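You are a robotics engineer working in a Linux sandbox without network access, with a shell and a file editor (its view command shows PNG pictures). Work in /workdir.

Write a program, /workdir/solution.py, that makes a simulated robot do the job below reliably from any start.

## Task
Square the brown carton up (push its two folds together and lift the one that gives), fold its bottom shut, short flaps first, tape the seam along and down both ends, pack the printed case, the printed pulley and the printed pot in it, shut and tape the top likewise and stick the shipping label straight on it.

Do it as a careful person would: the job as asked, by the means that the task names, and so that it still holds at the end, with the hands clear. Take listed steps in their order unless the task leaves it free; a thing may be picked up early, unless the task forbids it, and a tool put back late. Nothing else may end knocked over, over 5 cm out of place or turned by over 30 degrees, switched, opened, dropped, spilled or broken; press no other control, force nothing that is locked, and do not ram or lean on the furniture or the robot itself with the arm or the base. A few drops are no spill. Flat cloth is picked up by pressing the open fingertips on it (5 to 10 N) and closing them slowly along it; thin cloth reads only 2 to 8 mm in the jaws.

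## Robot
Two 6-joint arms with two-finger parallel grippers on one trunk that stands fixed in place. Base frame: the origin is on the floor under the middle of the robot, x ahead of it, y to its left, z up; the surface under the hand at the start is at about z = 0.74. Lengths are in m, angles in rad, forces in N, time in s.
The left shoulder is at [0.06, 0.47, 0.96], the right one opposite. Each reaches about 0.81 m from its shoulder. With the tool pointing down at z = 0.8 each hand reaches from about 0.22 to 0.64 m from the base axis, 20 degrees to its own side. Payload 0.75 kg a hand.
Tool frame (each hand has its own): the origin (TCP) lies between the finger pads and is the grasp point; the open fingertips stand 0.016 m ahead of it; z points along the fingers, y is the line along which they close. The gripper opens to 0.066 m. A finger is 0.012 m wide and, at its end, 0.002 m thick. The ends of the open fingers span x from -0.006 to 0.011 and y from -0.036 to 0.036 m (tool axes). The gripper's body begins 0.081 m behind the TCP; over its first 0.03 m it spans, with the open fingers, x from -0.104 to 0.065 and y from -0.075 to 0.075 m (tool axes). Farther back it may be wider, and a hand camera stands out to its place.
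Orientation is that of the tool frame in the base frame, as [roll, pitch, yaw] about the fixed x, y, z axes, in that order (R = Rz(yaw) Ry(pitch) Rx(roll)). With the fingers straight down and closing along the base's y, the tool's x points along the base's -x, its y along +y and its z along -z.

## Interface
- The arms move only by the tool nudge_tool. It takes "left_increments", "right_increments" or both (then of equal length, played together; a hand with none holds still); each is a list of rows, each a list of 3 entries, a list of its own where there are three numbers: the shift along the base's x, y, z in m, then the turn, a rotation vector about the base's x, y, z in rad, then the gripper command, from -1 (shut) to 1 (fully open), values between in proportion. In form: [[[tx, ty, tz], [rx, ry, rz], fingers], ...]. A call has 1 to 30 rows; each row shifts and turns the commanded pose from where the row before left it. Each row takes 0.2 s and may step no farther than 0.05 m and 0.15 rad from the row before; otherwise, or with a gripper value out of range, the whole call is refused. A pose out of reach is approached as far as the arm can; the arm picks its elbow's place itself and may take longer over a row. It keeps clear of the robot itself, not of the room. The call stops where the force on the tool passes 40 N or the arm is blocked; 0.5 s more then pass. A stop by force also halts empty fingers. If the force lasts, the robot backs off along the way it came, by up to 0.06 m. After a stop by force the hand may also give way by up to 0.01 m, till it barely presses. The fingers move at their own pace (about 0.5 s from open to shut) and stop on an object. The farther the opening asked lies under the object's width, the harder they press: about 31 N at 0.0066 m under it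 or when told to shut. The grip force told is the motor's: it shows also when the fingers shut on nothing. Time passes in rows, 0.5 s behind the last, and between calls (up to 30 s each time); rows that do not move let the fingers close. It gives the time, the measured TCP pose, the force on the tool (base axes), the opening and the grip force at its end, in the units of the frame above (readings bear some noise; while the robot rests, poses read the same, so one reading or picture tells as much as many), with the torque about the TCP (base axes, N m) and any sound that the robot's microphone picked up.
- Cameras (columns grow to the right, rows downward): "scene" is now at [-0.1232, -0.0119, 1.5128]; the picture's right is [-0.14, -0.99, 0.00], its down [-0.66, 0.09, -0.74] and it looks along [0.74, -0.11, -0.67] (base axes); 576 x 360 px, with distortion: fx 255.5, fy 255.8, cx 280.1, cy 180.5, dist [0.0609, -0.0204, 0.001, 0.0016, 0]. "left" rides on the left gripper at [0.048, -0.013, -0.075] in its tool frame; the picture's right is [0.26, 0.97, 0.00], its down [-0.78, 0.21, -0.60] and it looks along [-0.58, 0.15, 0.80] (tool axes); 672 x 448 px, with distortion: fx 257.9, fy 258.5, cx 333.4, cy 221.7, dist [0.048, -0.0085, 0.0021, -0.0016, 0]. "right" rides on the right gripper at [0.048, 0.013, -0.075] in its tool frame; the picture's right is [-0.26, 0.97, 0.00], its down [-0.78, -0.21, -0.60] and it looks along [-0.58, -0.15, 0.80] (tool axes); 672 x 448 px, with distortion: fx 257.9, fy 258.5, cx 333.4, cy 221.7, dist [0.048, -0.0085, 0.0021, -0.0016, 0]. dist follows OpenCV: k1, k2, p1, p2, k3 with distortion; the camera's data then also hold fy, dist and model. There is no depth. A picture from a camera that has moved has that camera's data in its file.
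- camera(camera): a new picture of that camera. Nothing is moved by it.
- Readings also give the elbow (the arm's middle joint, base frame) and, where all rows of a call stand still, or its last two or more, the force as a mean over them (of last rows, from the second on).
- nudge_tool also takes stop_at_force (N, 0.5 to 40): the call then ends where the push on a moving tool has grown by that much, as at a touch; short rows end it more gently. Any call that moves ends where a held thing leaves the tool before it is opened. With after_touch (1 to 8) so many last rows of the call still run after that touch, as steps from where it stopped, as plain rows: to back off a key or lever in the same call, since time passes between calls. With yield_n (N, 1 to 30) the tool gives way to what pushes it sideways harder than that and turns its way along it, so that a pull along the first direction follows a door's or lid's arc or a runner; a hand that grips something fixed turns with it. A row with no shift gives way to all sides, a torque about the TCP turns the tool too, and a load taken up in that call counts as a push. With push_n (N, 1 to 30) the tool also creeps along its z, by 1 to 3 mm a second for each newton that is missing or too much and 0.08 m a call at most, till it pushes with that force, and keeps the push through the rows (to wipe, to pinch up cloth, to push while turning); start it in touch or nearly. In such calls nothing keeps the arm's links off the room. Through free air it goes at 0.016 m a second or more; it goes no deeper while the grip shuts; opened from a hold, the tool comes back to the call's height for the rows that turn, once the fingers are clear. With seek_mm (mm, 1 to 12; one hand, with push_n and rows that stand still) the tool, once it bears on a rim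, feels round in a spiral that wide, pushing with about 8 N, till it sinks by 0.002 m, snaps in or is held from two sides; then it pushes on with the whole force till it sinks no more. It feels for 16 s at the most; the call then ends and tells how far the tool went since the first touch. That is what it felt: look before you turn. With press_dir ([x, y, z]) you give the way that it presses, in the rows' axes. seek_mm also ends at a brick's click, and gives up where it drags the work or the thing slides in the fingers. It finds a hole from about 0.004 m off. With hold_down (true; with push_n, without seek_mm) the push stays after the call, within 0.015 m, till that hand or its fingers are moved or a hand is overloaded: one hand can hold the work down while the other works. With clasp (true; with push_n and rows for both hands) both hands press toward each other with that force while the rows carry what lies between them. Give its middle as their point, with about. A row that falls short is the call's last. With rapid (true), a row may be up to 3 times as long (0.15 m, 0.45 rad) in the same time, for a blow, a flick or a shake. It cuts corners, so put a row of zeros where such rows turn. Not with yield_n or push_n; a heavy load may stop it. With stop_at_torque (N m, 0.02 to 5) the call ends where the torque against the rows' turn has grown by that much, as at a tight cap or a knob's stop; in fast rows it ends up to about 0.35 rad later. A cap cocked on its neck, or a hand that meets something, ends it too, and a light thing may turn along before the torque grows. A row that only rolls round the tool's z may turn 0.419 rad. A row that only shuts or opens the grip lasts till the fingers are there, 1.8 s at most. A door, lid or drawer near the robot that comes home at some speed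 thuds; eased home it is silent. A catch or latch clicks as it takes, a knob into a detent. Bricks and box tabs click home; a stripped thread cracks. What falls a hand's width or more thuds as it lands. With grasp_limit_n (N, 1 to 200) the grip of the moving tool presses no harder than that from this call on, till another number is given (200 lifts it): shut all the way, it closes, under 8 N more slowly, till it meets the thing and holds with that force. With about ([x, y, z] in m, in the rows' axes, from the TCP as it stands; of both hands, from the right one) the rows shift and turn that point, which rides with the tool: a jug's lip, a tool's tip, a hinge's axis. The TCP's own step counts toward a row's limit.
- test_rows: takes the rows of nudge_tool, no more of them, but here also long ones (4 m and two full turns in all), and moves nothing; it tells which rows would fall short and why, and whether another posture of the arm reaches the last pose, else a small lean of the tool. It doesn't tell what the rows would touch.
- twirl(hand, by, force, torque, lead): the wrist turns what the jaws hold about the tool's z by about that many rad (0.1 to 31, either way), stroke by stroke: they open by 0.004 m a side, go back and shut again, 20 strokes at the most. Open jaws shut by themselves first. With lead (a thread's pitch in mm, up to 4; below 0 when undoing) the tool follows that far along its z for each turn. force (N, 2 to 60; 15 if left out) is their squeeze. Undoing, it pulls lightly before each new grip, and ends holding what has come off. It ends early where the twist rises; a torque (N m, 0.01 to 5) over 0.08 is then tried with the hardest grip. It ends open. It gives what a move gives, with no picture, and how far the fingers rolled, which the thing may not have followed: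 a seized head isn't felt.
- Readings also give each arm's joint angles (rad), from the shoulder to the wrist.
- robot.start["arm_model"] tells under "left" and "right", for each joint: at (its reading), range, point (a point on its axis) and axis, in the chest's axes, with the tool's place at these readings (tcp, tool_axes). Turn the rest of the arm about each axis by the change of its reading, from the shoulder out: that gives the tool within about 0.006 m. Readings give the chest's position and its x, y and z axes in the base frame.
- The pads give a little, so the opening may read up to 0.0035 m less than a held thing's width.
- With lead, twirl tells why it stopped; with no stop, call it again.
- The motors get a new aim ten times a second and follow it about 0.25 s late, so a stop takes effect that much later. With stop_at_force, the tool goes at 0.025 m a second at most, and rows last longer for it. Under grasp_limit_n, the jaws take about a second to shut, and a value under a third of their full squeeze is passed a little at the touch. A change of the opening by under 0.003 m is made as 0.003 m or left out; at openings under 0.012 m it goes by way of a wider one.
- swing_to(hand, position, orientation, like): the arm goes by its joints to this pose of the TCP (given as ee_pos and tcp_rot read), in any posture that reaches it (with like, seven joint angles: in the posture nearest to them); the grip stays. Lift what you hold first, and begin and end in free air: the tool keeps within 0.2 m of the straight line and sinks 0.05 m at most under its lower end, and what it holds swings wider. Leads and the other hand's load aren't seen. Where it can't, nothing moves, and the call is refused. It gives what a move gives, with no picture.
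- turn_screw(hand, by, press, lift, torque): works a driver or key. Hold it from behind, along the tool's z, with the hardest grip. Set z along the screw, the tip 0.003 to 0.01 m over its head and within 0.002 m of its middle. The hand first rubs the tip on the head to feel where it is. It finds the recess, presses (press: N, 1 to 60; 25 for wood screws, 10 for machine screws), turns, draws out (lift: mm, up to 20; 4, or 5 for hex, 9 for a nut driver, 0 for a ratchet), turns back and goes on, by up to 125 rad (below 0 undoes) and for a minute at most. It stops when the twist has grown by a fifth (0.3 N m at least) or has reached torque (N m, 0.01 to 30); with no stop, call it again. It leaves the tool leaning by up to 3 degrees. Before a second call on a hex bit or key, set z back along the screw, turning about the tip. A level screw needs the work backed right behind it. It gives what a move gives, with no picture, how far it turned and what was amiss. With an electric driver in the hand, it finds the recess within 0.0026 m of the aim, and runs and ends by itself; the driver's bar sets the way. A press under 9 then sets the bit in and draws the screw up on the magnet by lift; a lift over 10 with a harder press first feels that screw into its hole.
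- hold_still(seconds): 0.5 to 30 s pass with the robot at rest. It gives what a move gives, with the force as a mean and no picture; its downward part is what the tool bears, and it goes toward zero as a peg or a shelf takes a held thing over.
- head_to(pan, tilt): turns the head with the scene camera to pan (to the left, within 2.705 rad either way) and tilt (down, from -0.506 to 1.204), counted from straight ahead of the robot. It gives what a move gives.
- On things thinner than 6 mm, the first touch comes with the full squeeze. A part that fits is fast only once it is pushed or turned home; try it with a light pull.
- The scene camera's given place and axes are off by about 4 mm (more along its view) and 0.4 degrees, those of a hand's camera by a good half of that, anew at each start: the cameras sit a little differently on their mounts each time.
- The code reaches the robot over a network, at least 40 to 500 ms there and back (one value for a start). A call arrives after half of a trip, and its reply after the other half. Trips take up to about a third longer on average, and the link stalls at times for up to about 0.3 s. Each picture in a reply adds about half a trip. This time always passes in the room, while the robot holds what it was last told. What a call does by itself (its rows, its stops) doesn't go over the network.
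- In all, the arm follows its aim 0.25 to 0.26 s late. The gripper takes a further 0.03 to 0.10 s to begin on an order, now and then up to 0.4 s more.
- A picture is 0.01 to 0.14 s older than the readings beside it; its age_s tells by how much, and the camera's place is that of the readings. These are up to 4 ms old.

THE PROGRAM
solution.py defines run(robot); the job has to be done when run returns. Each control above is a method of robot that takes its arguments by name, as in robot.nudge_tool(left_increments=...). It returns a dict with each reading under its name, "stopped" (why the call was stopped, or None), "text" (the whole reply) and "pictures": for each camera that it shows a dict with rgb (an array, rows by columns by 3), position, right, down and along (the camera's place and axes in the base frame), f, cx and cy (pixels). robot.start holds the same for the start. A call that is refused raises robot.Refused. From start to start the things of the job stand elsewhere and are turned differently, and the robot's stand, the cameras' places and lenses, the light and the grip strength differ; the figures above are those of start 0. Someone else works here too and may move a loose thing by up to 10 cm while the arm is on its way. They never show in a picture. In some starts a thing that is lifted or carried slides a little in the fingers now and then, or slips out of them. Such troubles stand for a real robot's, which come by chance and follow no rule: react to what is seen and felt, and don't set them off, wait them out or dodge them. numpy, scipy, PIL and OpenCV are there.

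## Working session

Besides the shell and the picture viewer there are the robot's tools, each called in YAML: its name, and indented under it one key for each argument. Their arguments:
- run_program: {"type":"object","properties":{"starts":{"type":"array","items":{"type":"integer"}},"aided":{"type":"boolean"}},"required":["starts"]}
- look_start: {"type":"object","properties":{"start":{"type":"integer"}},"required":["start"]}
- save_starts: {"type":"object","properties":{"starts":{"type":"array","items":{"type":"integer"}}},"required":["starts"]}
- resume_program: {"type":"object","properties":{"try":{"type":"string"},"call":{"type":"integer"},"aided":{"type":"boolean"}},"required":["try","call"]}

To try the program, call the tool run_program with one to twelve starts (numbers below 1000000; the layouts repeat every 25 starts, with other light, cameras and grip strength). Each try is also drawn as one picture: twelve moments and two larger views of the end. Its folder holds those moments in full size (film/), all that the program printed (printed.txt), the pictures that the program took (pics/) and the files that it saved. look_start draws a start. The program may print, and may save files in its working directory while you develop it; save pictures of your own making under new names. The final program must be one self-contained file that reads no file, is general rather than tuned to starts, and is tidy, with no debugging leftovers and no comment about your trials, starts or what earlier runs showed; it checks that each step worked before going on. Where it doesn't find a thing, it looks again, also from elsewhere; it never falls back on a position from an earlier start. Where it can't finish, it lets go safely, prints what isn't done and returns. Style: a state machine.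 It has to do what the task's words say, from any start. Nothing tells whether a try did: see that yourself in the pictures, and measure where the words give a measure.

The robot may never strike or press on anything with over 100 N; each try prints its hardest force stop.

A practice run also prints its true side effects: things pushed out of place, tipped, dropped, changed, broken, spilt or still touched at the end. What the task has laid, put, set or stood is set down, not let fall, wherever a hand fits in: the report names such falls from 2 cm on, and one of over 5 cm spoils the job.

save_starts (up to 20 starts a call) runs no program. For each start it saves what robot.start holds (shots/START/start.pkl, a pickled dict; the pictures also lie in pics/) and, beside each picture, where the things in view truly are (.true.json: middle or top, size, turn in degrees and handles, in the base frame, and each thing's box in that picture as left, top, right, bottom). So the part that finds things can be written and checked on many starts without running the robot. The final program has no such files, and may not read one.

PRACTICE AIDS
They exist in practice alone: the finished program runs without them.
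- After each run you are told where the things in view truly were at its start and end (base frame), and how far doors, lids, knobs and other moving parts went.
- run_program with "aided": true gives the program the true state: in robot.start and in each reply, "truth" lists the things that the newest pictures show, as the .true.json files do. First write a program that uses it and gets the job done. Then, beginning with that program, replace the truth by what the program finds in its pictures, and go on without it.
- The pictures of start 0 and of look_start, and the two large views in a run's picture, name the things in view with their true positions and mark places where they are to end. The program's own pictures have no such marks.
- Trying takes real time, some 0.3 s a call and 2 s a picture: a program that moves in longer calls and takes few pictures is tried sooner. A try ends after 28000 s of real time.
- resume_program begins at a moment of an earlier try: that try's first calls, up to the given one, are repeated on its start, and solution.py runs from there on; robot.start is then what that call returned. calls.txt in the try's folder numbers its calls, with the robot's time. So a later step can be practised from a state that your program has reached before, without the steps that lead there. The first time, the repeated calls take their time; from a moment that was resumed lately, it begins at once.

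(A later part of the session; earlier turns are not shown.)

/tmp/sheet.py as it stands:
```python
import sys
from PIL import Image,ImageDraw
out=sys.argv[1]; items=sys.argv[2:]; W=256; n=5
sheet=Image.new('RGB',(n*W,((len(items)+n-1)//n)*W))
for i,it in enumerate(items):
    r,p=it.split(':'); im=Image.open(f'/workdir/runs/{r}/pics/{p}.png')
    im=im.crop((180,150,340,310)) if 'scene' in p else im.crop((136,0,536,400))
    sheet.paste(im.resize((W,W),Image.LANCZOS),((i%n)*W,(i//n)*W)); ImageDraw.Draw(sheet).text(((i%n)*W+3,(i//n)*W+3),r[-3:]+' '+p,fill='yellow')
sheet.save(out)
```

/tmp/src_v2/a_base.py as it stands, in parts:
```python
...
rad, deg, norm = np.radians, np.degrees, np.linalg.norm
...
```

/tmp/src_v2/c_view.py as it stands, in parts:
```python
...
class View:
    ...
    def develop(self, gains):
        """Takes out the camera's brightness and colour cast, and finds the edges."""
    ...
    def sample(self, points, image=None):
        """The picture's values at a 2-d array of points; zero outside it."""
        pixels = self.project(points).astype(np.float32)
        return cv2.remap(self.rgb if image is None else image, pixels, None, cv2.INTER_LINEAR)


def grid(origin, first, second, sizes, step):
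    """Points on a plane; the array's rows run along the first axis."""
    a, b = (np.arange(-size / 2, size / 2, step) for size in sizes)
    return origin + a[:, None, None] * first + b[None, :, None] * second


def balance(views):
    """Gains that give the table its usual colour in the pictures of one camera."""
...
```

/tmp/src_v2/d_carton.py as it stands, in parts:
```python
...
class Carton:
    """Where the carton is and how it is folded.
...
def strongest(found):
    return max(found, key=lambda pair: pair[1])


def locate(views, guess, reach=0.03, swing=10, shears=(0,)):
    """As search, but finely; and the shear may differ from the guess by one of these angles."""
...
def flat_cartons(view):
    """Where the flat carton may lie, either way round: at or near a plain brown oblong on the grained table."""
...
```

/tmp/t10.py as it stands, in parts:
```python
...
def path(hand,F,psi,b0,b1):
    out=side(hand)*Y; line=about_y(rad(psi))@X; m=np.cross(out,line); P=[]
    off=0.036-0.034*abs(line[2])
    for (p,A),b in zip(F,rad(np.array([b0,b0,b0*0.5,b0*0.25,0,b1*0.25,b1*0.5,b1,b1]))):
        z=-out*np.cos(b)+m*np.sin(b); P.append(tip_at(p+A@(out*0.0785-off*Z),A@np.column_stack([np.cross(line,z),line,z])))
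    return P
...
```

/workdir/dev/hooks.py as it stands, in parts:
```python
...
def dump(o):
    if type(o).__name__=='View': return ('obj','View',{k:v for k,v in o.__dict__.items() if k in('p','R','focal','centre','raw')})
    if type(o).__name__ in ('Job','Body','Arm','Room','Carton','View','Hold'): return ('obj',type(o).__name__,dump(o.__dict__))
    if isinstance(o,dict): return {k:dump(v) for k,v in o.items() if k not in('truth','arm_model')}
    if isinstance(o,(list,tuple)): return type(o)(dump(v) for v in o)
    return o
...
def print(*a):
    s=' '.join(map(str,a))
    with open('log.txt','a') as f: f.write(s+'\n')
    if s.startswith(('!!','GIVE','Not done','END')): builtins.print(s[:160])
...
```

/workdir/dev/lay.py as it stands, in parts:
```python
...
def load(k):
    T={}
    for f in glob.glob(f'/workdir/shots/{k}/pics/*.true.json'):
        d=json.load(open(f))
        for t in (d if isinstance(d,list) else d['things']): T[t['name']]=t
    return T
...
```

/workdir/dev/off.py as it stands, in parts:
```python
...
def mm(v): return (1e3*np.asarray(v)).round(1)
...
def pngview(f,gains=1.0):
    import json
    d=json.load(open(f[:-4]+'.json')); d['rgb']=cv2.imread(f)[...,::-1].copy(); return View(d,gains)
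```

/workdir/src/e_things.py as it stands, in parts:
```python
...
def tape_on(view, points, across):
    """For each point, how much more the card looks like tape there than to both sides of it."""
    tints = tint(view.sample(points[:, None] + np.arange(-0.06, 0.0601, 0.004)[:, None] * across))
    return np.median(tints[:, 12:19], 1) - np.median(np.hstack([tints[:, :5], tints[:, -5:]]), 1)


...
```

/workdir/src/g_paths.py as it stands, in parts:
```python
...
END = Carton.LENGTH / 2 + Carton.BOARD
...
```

View /tmp/v1.png

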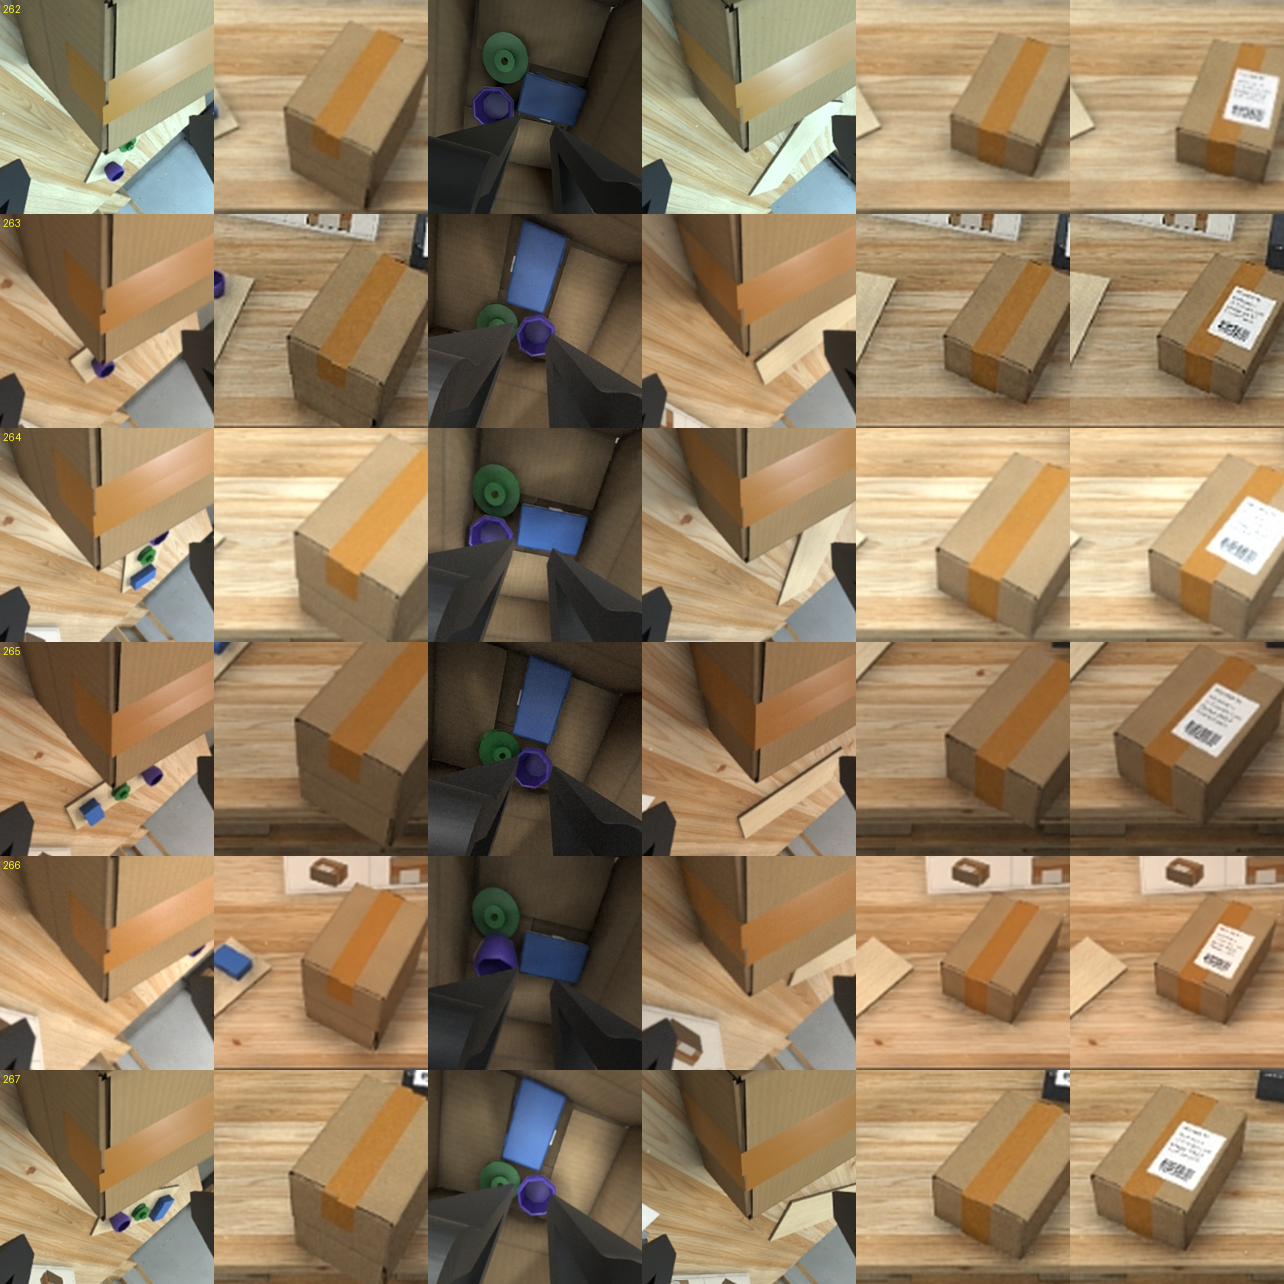

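View /tmp/v2.png

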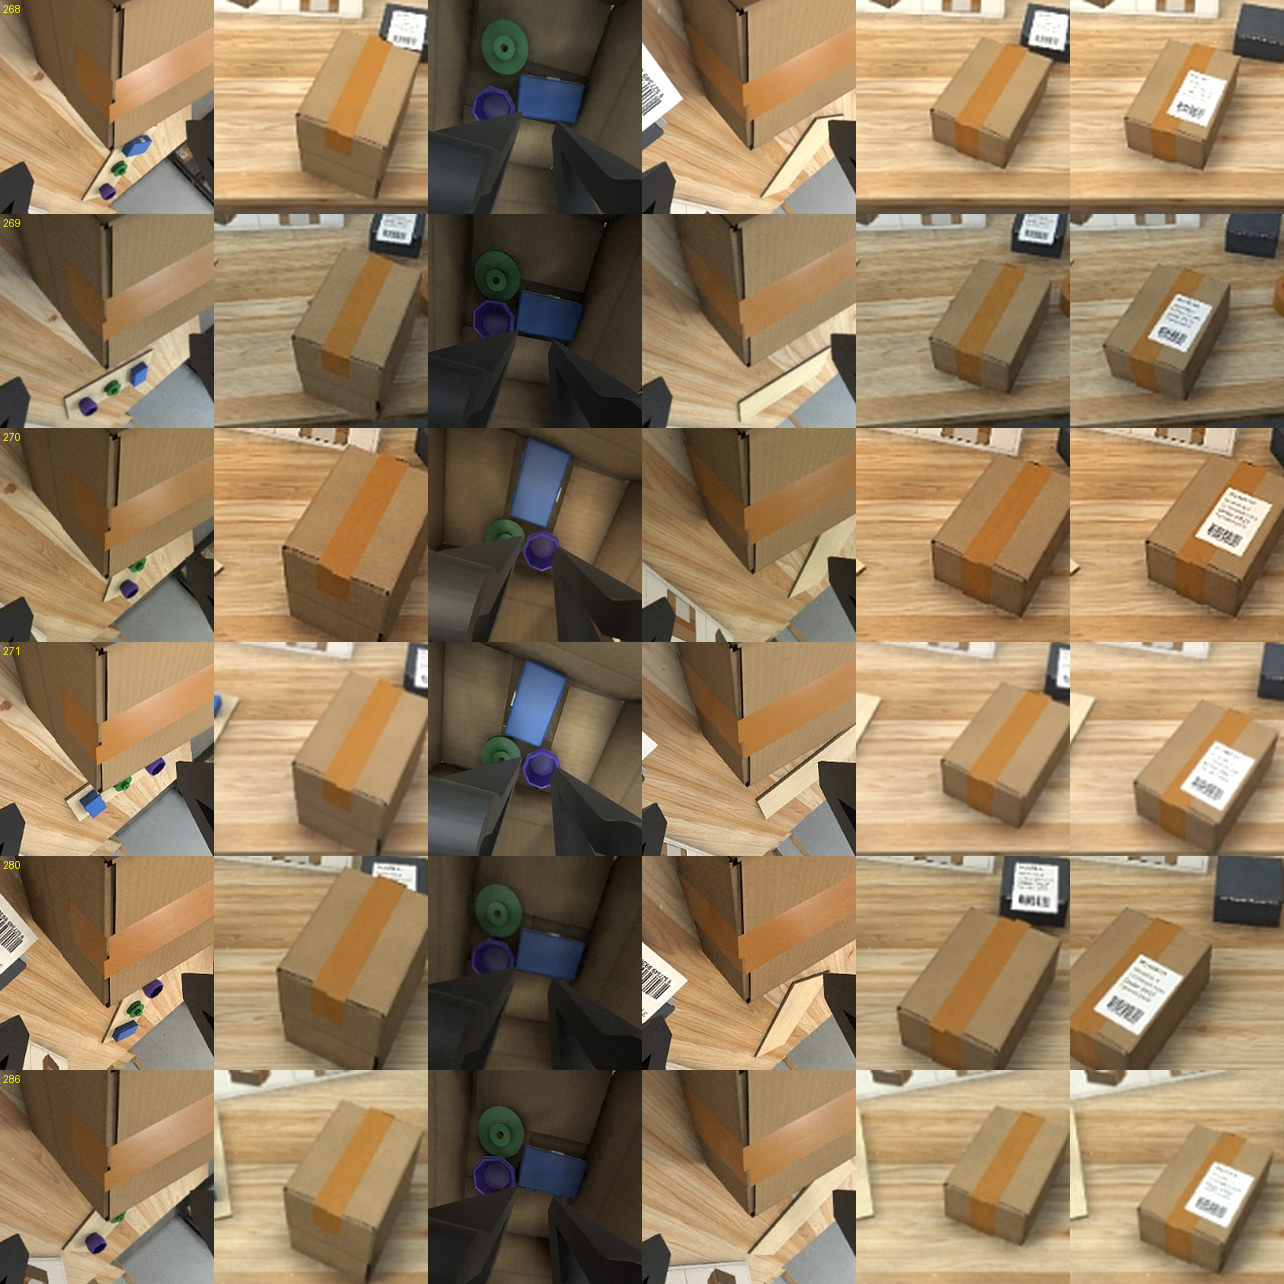

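```bash
cd /workdir; cp solution.py dev/final_v4.py; cp -r src /tmp/src_v4; python3 - <<'E'
import glob,os
for run in ('155_start280','154_start258','154_start261'):
    pics=sorted((int(os.path.basename(p).split('_')[0]),os.path.basename(p)[:-4]) for p in glob.glob('runs/%s/pics/*.png'%run))
    print(run,[(pics[i][1],pics[i+2][1]) for i in range(len(pics)-2) if 'right' in pics[i][1] and 'scene' in pics[i+1][1] and 'scene' in pics[i+2][1] and pics[i+2][0]-pics[i+1][0]==1 and pics[i][0]>100])
E
ls runs/155_start269/pics/*scene.png | head -6
```

```text
155_start280 [('256_right', '260_scene'), ('390_right', '393_scene'), ('522_right', '525_scene'), ('673_right', '676_scene'), ('932_right', '935_scene')]
154_start258 [('356_right', '359_scene'), ('629_right', '632_scene'), ('763_right', '766_scene'), ('905_right', '908_scene')]
154_start261 [('262_right', '265_scene'), ('399_right', '402_scene')]
runs/155_start269/pics/000_scene.png
runs/155_start269/pics/034_scene.png
runs/155_start269/pics/069_scene.png
runs/155_start269/pics/104_scene.png
runs/155_start269/pics/111_scene.png
runs/155_start269/pics/117_scene.png
```

```bash
cd /workdir; a=155_start280; b=154_start258; sed -i 's/im.crop((136,0,536,400))/im.crop((206,0,466,260))/' /tmp/sheet.py; python3 /tmp/sheet.py /tmp/s.png $a:256_right $a:260_scene $a:390_right $a:393_scene $a:522_right $a:525_scene $a:673_right $a:676_scene $b:629_right $b:632_scene $b:763_right $b:766_scene $b:905_right $b:908_scene 155_start269:034_scene; grep -n "^def amber" -A26 src/e_things.py
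```

```text
158:def amber(rgb):
159-    """1 for tape, 0 for card and for whatever is pale or dark."""
160-    return np.clip((tint(rgb) - 0.38) / 0.15, 0, 1) * (rgb[..., 1] > 0.4 * rgb[..., 0]) * (rgb[..., 0] > 36)
161-
162-
163-def tape_on(view, points, across):
164-    """For each point, how much more the card looks like tape there than to both sides of it."""
165-    tints = tint(view.sample(points[:, None] + np.arange(-0.06, 0.0601, 0.004)[:, None] * across))
166-    return np.median(tints[:, 12:19], 1) - np.median(np.hstack([tints[:, :5], tints[:, -5:]]), 1)
167-
168-
169-def find_seam(view, carton):
170-    """The shut carton, put right sideways and in its bearing by the dark line between its flaps, or the tape on it."""
171-    along, step = np.arange(-0.11, 0.07, 0.003), 0.0005
172-    rgb = view.sample(carton.lid + along[:, None, None] * carton.u + step * np.arange(-120, 121)[:, None] * carton.n)
173-    shade = np.log(rgb.astype(np.float32).sum(2) + 20)
174-    line = np.clip(np.minimum(np.roll(shade, 6, 1), np.roll(shade, -6, 1)) - shade, 0, 0.4)
175-    tints = ndimage.uniform_filter1d(tint(rgb), 12, axis=1)
176-    strip = sum(np.clip(np.roll(tints, 40 * way, 1) - np.roll(tints, 53 * way, 1), 0, 0.1) for way in (1, -1))
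177-    marks = line + strip
178-    score, aside, slope = max(
179-        (marks[np.arange(len(along)), np.rint(120 + (aside + slope * along) / step).astype(int)].mean(), aside, slope)
180-        for aside in np.arange(-0.02, 0.0201, step) for slope in np.arange(-0.14, 0.141, 0.005))
181-    return carton.but(place=carton.centre + aside * carton.n, yaw=carton.yaw + slope), score
182-
183-
184-def find_roller(view, carton, near, reach):
```

View /tmp/s.png

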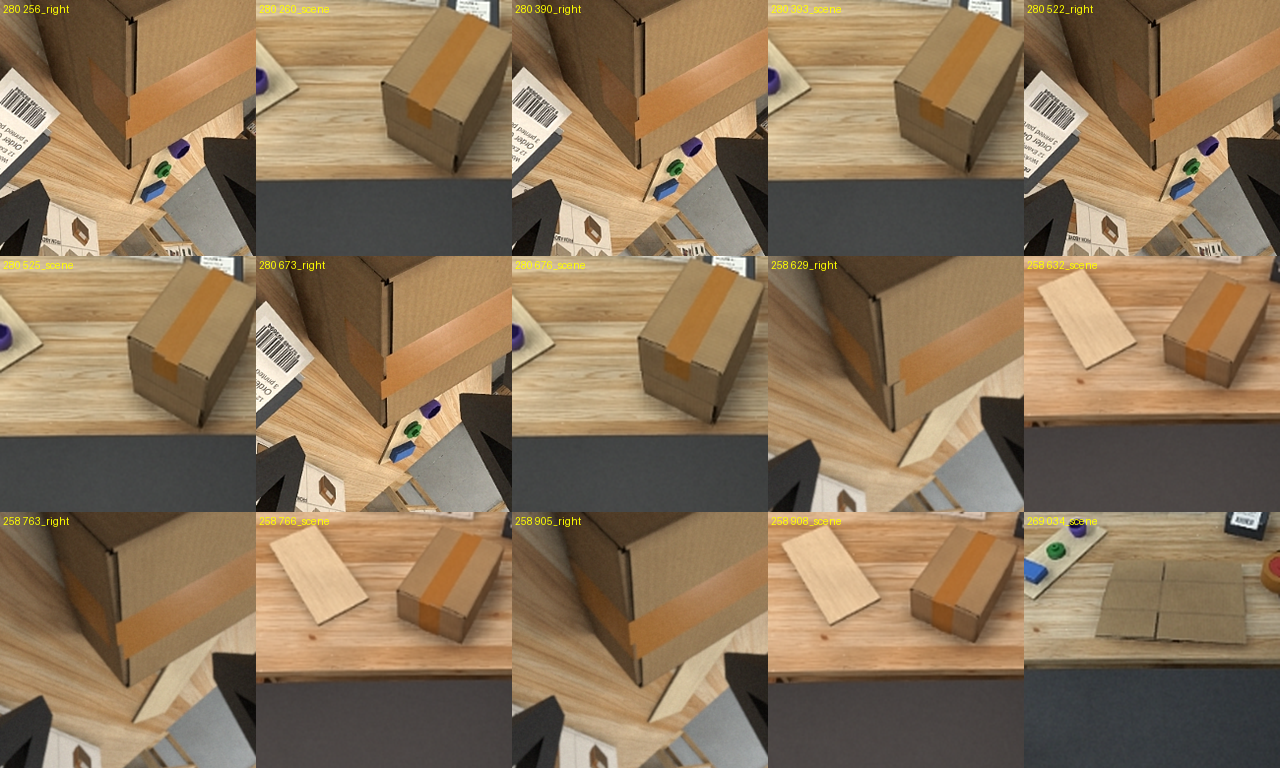

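```bash
cd /workdir; cat > /tmp/t8.py <<'E'
exec(open('/workdir/dev/off.py').read())
import sys
def checks(run):
    pics=sorted((int(os.path.basename(p).split('_')[0]),p) for p in glob.glob('runs/%s/pics/*.png'%run))
    return [(pics[i][1],pics[i+2][1]) for i in range(len(pics)-2) if 'right' in pics[i][1] and 'scene' in pics[i+1][1] and 'scene' in pics[i+2][1] and pics[i+2][0]-pics[i+1][0]==1 and pics[i][0]>100 and pics[i+1][0]-pics[i][0]<6]
tiles=[]
for run in sys.argv[1:]:
    r='runs/%s/pics/'%run; gs=balance([pngview(sorted(glob.glob(r+'*_scene.png'))[1])]); gr=balance([pngview(f) for f in sorted(glob.glob(r+'0[0-3]*_right.png'))])
    for fr,fs in checks(run):
        far,scene=pngview(fr,gr),pngview(fs,gs)
        carton,s=strongest([locate([scene],Carton((0.4,-0.05),rad(-27),up,88,fl),0.1,12) for up,fl in ((-1,((90,90),(0,0))),(1,((90,90),(90,90))))])
        close,s2=locate([far],carton,0.02,5)
        down=np.outer(np.arange(0.006,0.049,0.006),Z)
        print(run[-3:],fr[-13:-10],carton.up,'%.2f %.2f'%(s,s2),'far',tape_on(far,close.lid+END*close.u-down,carton.n),'lid %.2f'%tape_on(scene,carton.lid+np.outer(np.linspace(0.1,-0.1,23),carton.u),carton.n).min(),'near',tape_on(scene,carton.lid-END*carton.u-down,carton.n)[2:7])
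        w=far.sample(grid(close.lid+END*close.u-0.03*Z,-Z,close.n,(0.08,0.15),0.0006)); l=far.sample(grid(close.lid+(END-0.02)*close.u,close.u,close.n,(0.04,0.15),0.0006))
        tiles.append(np.vstack([l,np.clip(w*1.8,0,255).astype(l.dtype)]))
while len(tiles)%5: tiles.append(0*tiles[0])
cv2.imwrite('/tmp/s.png',np.vstack([np.hstack(tiles[i:i+5]) for i in range(0,len(tiles),5)])[...,::-1])
E
OMP_NUM_THREADS=1 python3 /tmp/t8.py 155_start280 154_start258 154_start261 155_start262 155_start265
```

```text
280 256 -1 0.50 0.31 far [0.05 0.18 0.11 0.09 0.06 0.06 0.06 0.06] lid 0.23 near [0.31 0.3  0.29 0.29 0.29]
280 390 -1 0.51 0.31 far [0.11 0.15 0.12 0.09 0.08 0.06 0.06 0.06] lid 0.23 near [0.3  0.29 0.29 0.28 0.29]
280 522 -1 0.51 0.31 far [0.06 0.14 0.11 0.06 0.05 0.05 0.04 0.05] lid 0.23 near [0.3  0.29 0.28 0.29 0.29]
280 673 -1 0.50 0.31 far [0.12 0.16 0.15 0.15 0.13 0.12 0.11 0.1 ] lid 0.23 near [0.3  0.29 0.29 0.29 0.28]
280 932 1 0.47 0.29 far [0.18 0.18 0.17 0.17 0.17 0.19 0.17 0.21] lid 0.23 near [0.25 0.24 0.23 0.24 0.23]
258 356 -1 0.47 0.24 far [0.17 0.17 0.17 0.16 0.15 0.03 0.01 0.01] lid 0.24 near [0.29 0.28 0.28 0.28 0.26]
258 629 1 0.43 0.26 far [-0.03  0.03 -0.    0.03  0.1   0.13  0.16  0.14] lid 0.04 near [0.29 0.27 0.25 0.21 0.17]
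258 763 1 0.43 0.26 far [0.02 0.08 0.16 0.15 0.16 0.17 0.17 0.19] lid 0.24 near [0.26 0.27 0.26 0.25 0.25]
258 905 1 0.42 0.22 far [0.17 0.14 0.14 0.14 0.15 0.18 0.18 0.19] lid 0.24 near [0.27 0.26 0.26 0.25 0.25]
261 262 -1 0.48 0.28 far [ 0.02 -0.    0.   -0.    0.    0.    0.09  0.2 ] lid 0.24 near [0.29 0.29 0.28 0.28 0.29]
261 399 -1 0.48 0.27 far [0.19 0.16 0.16 0.16 0.17 0.18 0.18 0.19] lid 0.24 near [0.3  0.28 0.28 0.28 0.29]
262 265 -1 0.49 0.31 far [0.22 0.2  0.19 0.2  0.21 0.2  0.2  0.2 ] lid 0.23 near [0.27 0.26 0.27 0.25 0.25]
262 522 1 0.45 0.31 far [0.2  0.17 0.16 0.15 0.15 0.14 0.15 0.16] lid 0.22 near [0.25 0.25 0.25 0.25 0.24]
265 256 -1 0.49 0.34 far [0.23 0.21 0.2  0.2  0.2  0.2  0.19 0.16] lid 0.25 near [0.31 0.3  0.3  0.29 0.29]
265 565 1 0.46 0.32 far [0.2  0.19 0.16 0.16 0.15 0.15 0.18 0.2 ] lid 0.25 near [0.3  0.29 0.28 0.28 0.28]
```

View /tmp/s.png

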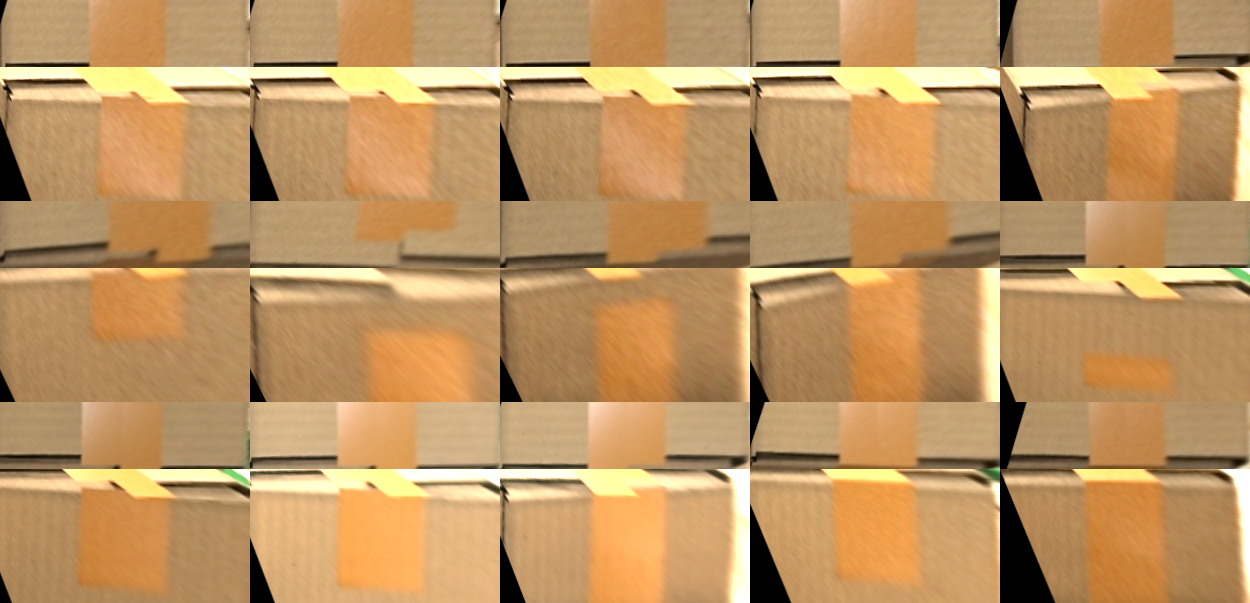

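```bash
cd /workdir; cat > /tmp/t9.py <<'E'
exec(open('/tmp/t8.py').read().split('tiles=[]')[0])
def tape2(view, points, across):
    red,_,blue=np.moveaxis(view.sample(points[:, None] + np.arange(-0.06, 0.0601, 0.004)[:, None] * across).astype(np.float32)+4,-1,0)
    sides=np.r_[0:5,26:31]
    return (np.median((red-blue)[:,12:19],1)-np.median((red-blue)[:,sides],1))/np.median((red+blue)[:,sides],1)
out=[]
for run in sys.argv[2:]:
    run=run.split('/')[1]
    r='runs/%s/pics/'%run; gs=balance([pngview(sorted(glob.glob(r+'*_scene.png'))[1])]); gr=balance([pngview(f) for f in sorted(glob.glob(r+'0[0-3]*_right.png'))])
    for fr,fs in checks(run):
        far,scene=pngview(fr,gr),pngview(fs,gs)
        carton,s=strongest([locate([scene],Carton((0.4,-0.05),rad(-27),up,88,fl),0.1,12) for up,fl in ((-1,((90,90),(0,0))),(1,((90,90),(90,90))))])
        close,s2=locate([far],carton,0.02,5)
        down=np.outer(np.arange(0.018,0.043,0.006),Z)
        P=((far,close.lid+END*close.u-down),(scene,carton.lid+np.outer(np.linspace(0.1,-0.1,23),carton.u)),(scene,carton.lid-END*carton.u-down))
        out.append((run,fr[-13:-10],[f(v,p,carton.n) for v,p in P for f in (tape_on,tape2)]))
pickle.dump(out,open(sys.argv[1],'wb'))
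E
(OMP_NUM_THREADS=1 python3 /tmp/t9.py /tmp/a.pkl runs/14[67]_* runs/153_start2[12]* &  OMP_NUM_THREADS=1 python3 /tmp/t9.py /tmp/b.pkl runs/153_start2[34]* runs/15[45]_*; wait); python3 - <<'E'
import pickle,numpy as np
np.set_printoptions(precision=2,suppress=True,linewidth=200)
o=pickle.load(open('/tmp/a.pkl','rb'))+pickle.load(open('/tmp/b.pkl','rb')); M=np.array([[x.min() for x in r[2]] for r in o]); print(len(o),np.median(M,0))
for r,m in zip(o,M):
    if (m<np.array([0.1,0.13,0.12,0.14,0.18,0.2])).any(): print(r[0],r[1],m, r[2][0],r[2][1])
E
```

```text
125 [0.15 0.17 0.24 0.18 0.26 0.21]
146_start203 507 [0.13 0.13 0.25 0.18 0.25 0.19] [0.13 0.16 0.16 0.17 0.18] [0.13 0.16 0.17 0.18 0.19]
146_start205 540 [0.01 0.01 0.23 0.18 0.24 0.21] [0.01 0.17 0.18 0.17 0.1 ] [0.01 0.17 0.19 0.18 0.08]
146_start205 699 [0.17 0.18 0.23 0.18 0.2  0.19] [0.17 0.18 0.17 0.17 0.18] [0.18 0.19 0.19 0.2  0.2 ]
146_start205 854 [0.15 0.17 0.23 0.18 0.19 0.17] [0.17 0.15 0.17 0.17 0.18] [0.17 0.17 0.18 0.19 0.2 ]
146_start210 263 [0.2  0.19 0.24 0.18 0.26 0.2 ] [0.2  0.2  0.2  0.21 0.22] [0.19 0.2  0.19 0.21 0.2 ]
146_start210 532 [0.03 0.03 0.05 0.04 0.21 0.17] [0.03 0.15 0.15 0.15 0.16] [0.03 0.17 0.18 0.18 0.17]
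146_start214 248 [0.13 0.09 0.25 0.19 0.28 0.22] [0.14 0.14 0.13 0.15 0.18] [0.09 0.1  0.1  0.11 0.1 ]
146_start214 386 [0.07 0.01 0.25 0.19 0.28 0.22] [0.07 0.08 0.11 0.15 0.14] [0.01 0.02 0.03 0.05 0.05]
146_start219 510 [0.09 0.07 0.23 0.18 0.25 0.21] [0.09 0.17 0.18 0.19 0.18] [0.07 0.19 0.21 0.21 0.2 ]
146_start224 272 [0.01 0.01 0.25 0.18 0.26 0.2 ] [0.12 0.09 0.01 0.01 0.03] [0.11 0.07 0.02 0.01 0.03]
146_start224 556 [0.01 0.01 0.25 0.18 0.28 0.21] [0.06 0.02 0.02 0.02 0.01] [0.05 0.01 0.01 0.02 0.02]
147_start200 254 [0.21 0.2  0.25 0.18 0.27 0.2 ] [0.21 0.21 0.21 0.22 0.22] [0.2  0.2  0.2  0.22 0.21]
147_start200 507 [0.18 0.19 0.24 0.18 0.24 0.2 ] [0.19 0.18 0.19 0.18 0.18] [0.2  0.19 0.2  0.2  0.19]
147_start201 276 [0.17 0.18 0.24 0.18 0.26 0.2 ] [0.17 0.18 0.18 0.17 0.17] [0.18 0.19 0.19 0.19 0.2 ]
147_start202 261 [0.19 0.19 0.24 0.18 0.25 0.2 ] [0.19 0.2  0.21 0.21 0.21] [0.2  0.19 0.2  0.21 0.21]
147_start202 525 [0.11 0.16 0.24 0.18 0.27 0.19] [0.16 0.15 0.13 0.12 0.11] [0.19 0.19 0.18 0.16 0.16]
147_start204 555 [0.12 0.13 0.23 0.18 0.25 0.2 ] [0.17 0.19 0.17 0.13 0.12] [0.19 0.2  0.2  0.13 0.14]
147_start206 276 [ 0.03 -0.04  0.24  0.18  0.27  0.2 ] [0.06 0.07 0.06 0.05 0.03] [ 0.06 -0.03 -0.04 -0.02 -0.02]
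147_start206 524 [ 0.02 -0.11  0.24  0.18  0.27  0.21] [0.02 0.04 0.05 0.04 0.03] [-0.09 -0.1  -0.09 -0.09 -0.11]
147_start206 658 [ 0.02 -0.11  0.24  0.18  0.26  0.2 ] [0.03 0.02 0.02 0.03 0.05] [-0.09 -0.09 -0.1  -0.11 -0.11]
147_start206 786 [ 0.02 -0.13  0.24  0.18  0.26  0.2 ] [0.03 0.05 0.02 0.02 0.03] [-0.11 -0.11 -0.12 -0.12 -0.13]
147_start206 916 [ 0.02 -0.11  0.24  0.18  0.26  0.2 ] [0.04 0.03 0.03 0.03 0.02] [-0.07 -0.08 -0.08 -0.11 -0.11]
147_start206 049 [ 0.02 -0.13  0.24  0.18  0.25  0.2 ] [0.04 0.03 0.04 0.02 0.03] [-0.09 -0.1  -0.1  -0.11 -0.13]
147_start207 260 [0.09 0.08 0.22 0.17 0.28 0.2 ] [0.09 0.2  0.21 0.21 0.22] [0.08 0.19 0.2  0.2  0.21]
147_start207 647 [0.03 0.01 0.23 0.17 0.22 0.19] [0.03 0.12 0.15 0.15 0.17] [0.01 0.14 0.2  0.2  0.2 ]
147_start207 782 [0.14 0.2  0.23 0.17 0.23 0.2 ] [0.16 0.16 0.14 0.14 0.15] [0.2  0.2  0.21 0.2  0.21]
147_start213 259 [0.18 0.19 0.24 0.18 0.27 0.2 ] [0.18 0.18 0.18 0.18 0.19] [0.19 0.2  0.2  0.19 0.2 ]
147_start213 522 [0.14 0.18 0.25 0.18 0.24 0.2 ] [0.16 0.15 0.14 0.14 0.14] [0.21 0.19 0.18 0.19 0.19]
147_start216 604 [0.17 0.12 0.24 0.18 0.22 0.18] [0.17 0.17 0.17 0.17 0.21] [0.13 0.12 0.12 0.13 0.15]
153_start217 258 [0.19 0.2  0.24 0.18 0.27 0.19] [0.2  0.2  0.2  0.19 0.19] [0.21 0.2  0.22 0.21 0.2 ]
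153_start217 518 [0.11 0.05 0.24 0.18 0.28 0.2 ] [0.15 0.14 0.14 0.11 0.11] [0.07 0.1  0.08 0.06 0.05]
153_start220 513 [0.15 0.19 0.23 0.18 0.21 0.19] [0.15 0.16 0.15 0.16 0.16] [0.2  0.2  0.19 0.21 0.21]
153_start221 527 [-0.04 -0.12  0.24  0.18  0.24  0.2 ] [-0.    0.04  0.02 -0.04 -0.04] [-0.12 -0.06 -0.08 -0.12 -0.12]
153_start221 668 [-0.05 -0.13  0.24  0.18  0.25  0.2 ] [ 0.01  0.03  0.02 -0.04 -0.05] [-0.09 -0.06 -0.07 -0.13 -0.13]
153_start222 506 [-0.05 -0.19  0.24  0.19  0.23  0.19] [-0.05  0.23 -0.02  0.05  0.15] [-0.07 -0.19 -0.12  0.1   0.18]
153_start225 568 [0.15 0.19 0.23 0.17 0.22 0.2 ] [0.19 0.17 0.16 0.15 0.16] [0.19 0.19 0.19 0.19 0.2 ]
153_start230 551 [0.19 0.21 0.24 0.18 0.   0.01] [0.19 0.2  0.2  0.19 0.2 ] [0.21 0.22 0.21 0.21 0.21]
153_start235 262 [0.18 0.2  0.24 0.18 0.27 0.2 ] [0.19 0.18 0.2  0.2  0.19] [0.2 0.2 0.2 0.2 0.2]
153_start240 534 [0.11 0.14 0.23 0.17 0.25 0.18] [0.13 0.11 0.12 0.14 0.16] [0.14 0.14 0.14 0.16 0.17]
153_start240 664 [0.12 0.14 0.24 0.18 0.26 0.19] [0.12 0.12 0.13 0.13 0.17] [0.15 0.16 0.14 0.17 0.18]
153_start243 535 [0.13 0.17 0.24 0.18 0.25 0.19] [0.15 0.15 0.13 0.16 0.19] [0.17 0.18 0.17 0.18 0.18]
153_start244 264 [0.21 0.19 0.24 0.18 0.13 0.11] [0.21 0.21 0.21 0.22 0.21] [0.19 0.2  0.2  0.2  0.2 ]
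154_start251 256 [0.18 0.19 0.24 0.18 0.26 0.2 ] [0.18 0.18 0.19 0.19 0.19] [0.19 0.19 0.2  0.2  0.2 ]
154_start253 247 [ 0.04 -0.03  0.26  0.19  0.3   0.21] [0.07 0.06 0.04 0.04 0.04] [ 0.07  0.06  0.06 -0.01 -0.03]
154_start254 553 [0.14 0.19 0.23 0.17 0.23 0.2 ] [0.15 0.14 0.15 0.15 0.15] [0.19 0.19 0.19 0.2  0.2 ]
154_start256 517 [0.16 0.05 0.25 0.18 0.25 0.22] [0.16 0.16 0.16 0.18 0.19] [0.09 0.09 0.07 0.06 0.05]
154_start257 266 [0.18 0.18 0.22 0.17 0.28 0.2 ] [0.19 0.18 0.19 0.2  0.2 ] [0.18 0.19 0.19 0.19 0.2 ]
154_start258 356 [0.01 0.01 0.24 0.18 0.26 0.21] [0.17 0.16 0.15 0.03 0.01] [0.17 0.18 0.14 0.03 0.01]
154_start258 629 [-0.    0.    0.04  0.02  0.17  0.16] [-0.    0.03  0.1   0.13  0.16] [0.   0.02 0.12 0.17 0.18]
154_start260 531 [0.17 0.18 0.24 0.18 0.21 0.16] [0.2  0.18 0.18 0.17 0.17] [0.21 0.21 0.2  0.19 0.18]
154_start261 262 [-0.   -0.01  0.24  0.18  0.28  0.22] [ 0.   -0.    0.    0.    0.09] [ 0.   -0.01  0.01  0.01  0.08]
155_start262 265 [0.19 0.19 0.23 0.17 0.25 0.2 ] [0.19 0.2  0.21 0.2  0.2 ] [0.19 0.19 0.19 0.2  0.19]
155_start264 249 [0.21 0.2  0.25 0.18 0.27 0.2 ] [0.21 0.21 0.21 0.35 0.34] [0.21 0.21 0.2  0.67 0.64]
155_start264 510 [0.16 0.04 0.24 0.18 0.26 0.19] [0.18 0.19 0.17 0.17 0.16] [0.06 0.06 0.05 0.05 0.04]
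155_start266 592 [0.17 0.1  0.24 0.19 0.26 0.2 ] [0.17 0.18 0.17 0.2  0.2 ] [0.1  0.1  0.11 0.12 0.11]
155_start267 264 [0.19 0.2  0.23 0.18 0.27 0.18] [0.2  0.21 0.2  0.19 0.2 ] [0.2  0.21 0.2  0.2  0.21]
155_start268 519 [0.14 0.17 0.23 0.18 0.24 0.2 ] [0.16 0.16 0.15 0.14 0.16] [0.2  0.19 0.18 0.17 0.17]
155_start269 312 [0.11 0.13 0.24 0.18 0.28 0.21] [0.13 0.13 0.11 0.14 0.15] [0.13 0.16 0.13 0.15 0.16]
155_start271 502 [-0.08 -0.14  0.23  0.17  0.24  0.2 ] [-0.08 -0.07 -0.05 -0.06 -0.06] [-0.14 -0.14 -0.13 -0.13 -0.13]
155_start280 256 [0.06 0.11 0.23 0.17 0.29 0.24] [0.11 0.09 0.06 0.06 0.06] [0.12 0.11 0.11 0.11 0.11]
155_start280 390 [0.06 0.1  0.23 0.17 0.28 0.24] [0.12 0.09 0.08 0.06 0.06] [0.13 0.13 0.12 0.1  0.1 ]
155_start280 522 [0.04 0.09 0.23 0.17 0.28 0.24] [0.11 0.06 0.05 0.05 0.04] [0.12 0.12 0.09 0.09 0.1 ]
155_start286 544 [0.13 0.18 0.24 0.18 0.23 0.2 ] [0.15 0.14 0.13 0.15 0.15] [0.19 0.18 0.19 0.19 0.18]
```

```bash
cd /workdir; cat > /tmp/t10.py <<'E'
exec(open('/workdir/dev/off.py').read())
for run,lo,hi in (('155_start269',0,34),('155_start269',35,69),('155_start269',70,104),('155_start268',0,36),('155_start265',0,36)):
    r='runs/%s/pics/'%run; F=[f for f in sorted(glob.glob(r+'*.png')) if max(lo,1)<=int(f.split('/')[-1][:3])<=hi]
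    V={h:[pngview(f) for f in F if h in f] for h in ('left','right','scene')}
    for h in V:
        g=balance(V[h]); [v.develop(g) for v in V[h]]
    print(run,lo,[(mm(c.centre[:2]),round(deg(c.yaw)),round(s,2),round(locate(V['left']+V['right'],c,0.021,3)[1],2)) for c,s in flat_cartons(V['scene'][0])])
E
OMP_NUM_THREADS=1 python3 /tmp/t10.py; grep -h "survey" runs/1[2-5]*/log.txt | grep -v "==" | cut -c1-90 | sort -k3 | awk 'NR<=6'; grep -h "^#.* survey" runs/1[0-5]*/log.txt | awk '{m=0; for(i=4;i<=NF;i+=2) if($i+0>m && $i+0<1) m=$i; print m}' | sort -n | head -8 | tr '\n' ' '; sed -n '/^def flat_cartons/,/^$/p' src/d_carton.py | tail -12
```

```text
155_start269 0 [(array([362.,  28.]), -91, np.float64(0.46), np.float64(0.19)), (array([358.,  28.]), -91, np.float64(0.46), np.float64(0.19)), (array([362.,  28.]), 89, np.float64(0.39), np.float64(0.19)), (array([ 361., -123.]), 88, np.float64(0.45), np.float64(0.2))]
155_start269 35 [(array([364.,  27.]), -91, np.float64(0.45), np.float64(0.19)), (array([364.,  27.]), -91, np.float64(0.45), np.float64(0.19)), (array([364.,  27.]), 89, np.float64(0.39), np.float64(0.18)), (array([ 361., -125.]), 88, np.float64(0.46), np.float64(0.2))]
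155_start269 70 [(array([411.,  26.]), -92, np.float64(0.47), np.float64(0.24)), (array([361.,  29.]), -92, np.float64(0.46), np.float64(0.19)), (array([362.,  29.]), 89, np.float64(0.4), np.float64(0.19)), (array([ 360., -125.]), 88, np.float64(0.46), np.float64(0.2))]
155_start268 0 [(array([465., -43.]), -99, np.float64(0.46), np.float64(0.23)), (array([465., -43.]), -99, np.float64(0.46), np.float64(0.23)), (array([464., -42.]), 84, np.float64(0.38), np.float64(0.2)), (array([ 367., -176.]), 90, np.float64(0.41), np.float64(0.2))]
155_start265 0 [(array([ 503., -101.]), -88, np.float64(0.54), np.float64(0.21)), (array([ 503., -101.]), -88, np.float64(0.53), np.float64(0.21)), (array([ 499., -104.]), 92, np.float64(0.4), np.float64(0.19)), (array([497., -36.]), 92, np.float64(0.4), np.float64(0.19))]
#29 survey 0.327 0.203 0.539 0.302 0.277 0.176 0.407 0.215 [10  0  0] 
#29 survey 0.339 0.24 0.371 0.238 0.44 0.29 0.442 0.29 [ -8 -10   0] 
#29 survey 0.404 0.308 0.411 0.309 0.311 0.238 0.346 0.234 [-7 -4  0] 
#29 survey 0.441 0.327 0.425 0.228 0.342 0.233 0.421 0.213 [-10  -8   0] 
#29 survey 0.463 0.318 0.468 0.319 0.359 0.229 0.379 0.188 [11 -1  0] 
#29 survey 0.469 0.291 0.468 0.29 0.381 0.224 0.379 0.225 [ 2 -6  0] 
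0.202 0.255 0.272 0.29 0.29 0.291 0.292 0.292     brown = (shade[..., 0] - shade[..., 2] > 0.3) & (shade[..., 0] > np.log(80))
    tint = shade[..., 0] - 2 * shade[..., 2]
    likely = brown * (np.clip(1 - grain / 0.06, 0, 1) + np.clip((tint - np.median(tint[brown])) / 0.2, -1, 1))
    cells, best = grid(np.zeros(3), X, Y, (0.505, 0.505), step) + step / 2, (-np.inf,)
    for yaw in np.arange(0, np.pi, rad(3)):
        outside = (np.abs(cells @ about_z(yaw)) - (0.185, 0.126, 1)).max(2)
        scores = cv2.filter2D(likely, -1, 1.0 * (outside < 0) - 0.7 * (np.abs(outside - 0.015) < 0.015),
                              borderType=cv2.BORDER_CONSTANT)
        if scores.max() > best[0]:
            best = scores.max(), points.reshape(-1, 3)[scores.argmax()], yaw
    return [locate([view], Carton(best[1], yaw, 0, 2), reach, swing)
            for yaw in (best[2] - np.pi, best[2]) for reach, swing in ((0.03, 8), (0.22, 25))]
```

```bash
cd /workdir && cmp solution.py dev/final_v4.py && echo same && wc solution.py && python3 -m py_compile solution.py && echo compiles && grep -nE "open\(|imwrite|\.save\(|pickle|truth|np\.load|DEBUG|debug|TODO|time\.sleep" solution.py | head -20; echo ---; grep -nE "^import|^from" solution.py; echo ---; grep -niE "#.*(start [0-9]|trial|earlier run|batch|layout|run [0-9]|tried|seen in)" solution.py | head; echo ---; sed -n 1,60p solution.py; ls -t runs | head -14
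```

```text
same
  2291  14035 113544 solution.py
compiles
1688:    def place_open(self):
---
2:import collections
3:import contextlib
4:import functools
5:import itertools
7:import cv2
8:import numpy as np
9:from scipy import ndimage, optimize
10:from scipy.spatial.transform import Rotation
---
---
"""Squares up a flat carton, tapes its bottom, packs three parts, tapes its top and labels it."""
import collections
import contextlib
import functools
import itertools

import cv2
import numpy as np
from scipy import ndimage, optimize
from scipy.spatial.transform import Rotation

X, Y, Z = np.eye(3)
LEVEL = np.array([1.0, 1.0, 0.0])
HANDS = ("left", "right")
TABLE = 0.74
TIP = np.array([0.004, 0.0, 0.016])     # middle of the fingertips' ends, tool frame
rad, deg, norm = np.radians, np.degrees, np.linalg.norm


class Failed(Exception):
    """A step did not have the result it should have."""


# ---------------------------------------------------------------- geometry

def vec(*values):
    return np.array(values, float)


def unit(v):
    return np.asarray(v, float) / norm(v)


def heading(angle):
    return vec(np.cos(angle), np.sin(angle), 0)


def bearing(v):
    return float(np.arctan2(v[1], v[0]))


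def wrap(angle, period=2 * np.pi):
    return (angle + period / 2) % period - period / 2


def spin(rotvec):
    return cv2.Rodrigues(np.asarray(rotvec, float))[0]


def turn(axis, angle):
    return spin(unit(axis) * angle)


def rotvec(R):
    return Rotation.from_matrix(R).as_rotvec()


def axes(z, x):
    """Rotation with this z axis, and its x axis as near to x as can be."""
    z = unit(z)
155_start280
155_start266
155_start267
155_start265
155_start269
155_start262
155_start286
155_start268
155_start271
155_start264
155_start263
155_start270
154_start258
154_start254
```

```bash
cd /workdir && for d in $(ls -d runs/155_start*); do echo "== $d"; tail -n 2 $d/printed.txt; done; python3 -m pyflakes solution.py 2>&1 | head
```

```text
== runs/155_start262
== runs/155_start263
== runs/155_start264
== runs/155_start265
draw_part: the left arm cannot reach there
== runs/155_start266
take_gun: an arm was stopped: stopped in row 4 (right hand): the held thing left the tool; the commanded pose is now the measured one
take_gun: an arm was stopped: stopped in row 4 (right hand): the held thing left the tool; the commanded pose is now the measured one
== runs/155_start267
take_gun: an arm was stopped: stopped in row 5 (right hand): the held thing left the tool; the commanded pose is now the measured one
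== runs/155_start268
== runs/155_start269
survey: the flat carton is not to be seen
survey: the flat carton is not to be seen
== runs/155_start270
== runs/155_start271
pick_part: the case is not under the hand
== runs/155_start280
put_gun: an arm was stopped: stopped in row 5 (right hand): the held thing left the tool; the commanded pose is now the measured one
pick_part: an arm was stopped: stopped in row 5 (left hand): the held thing left the tool; the commanded pose is now the measured one
== runs/155_start286
pick_part: the pot is not under the hand
python3.13: No module named pyflakes
```

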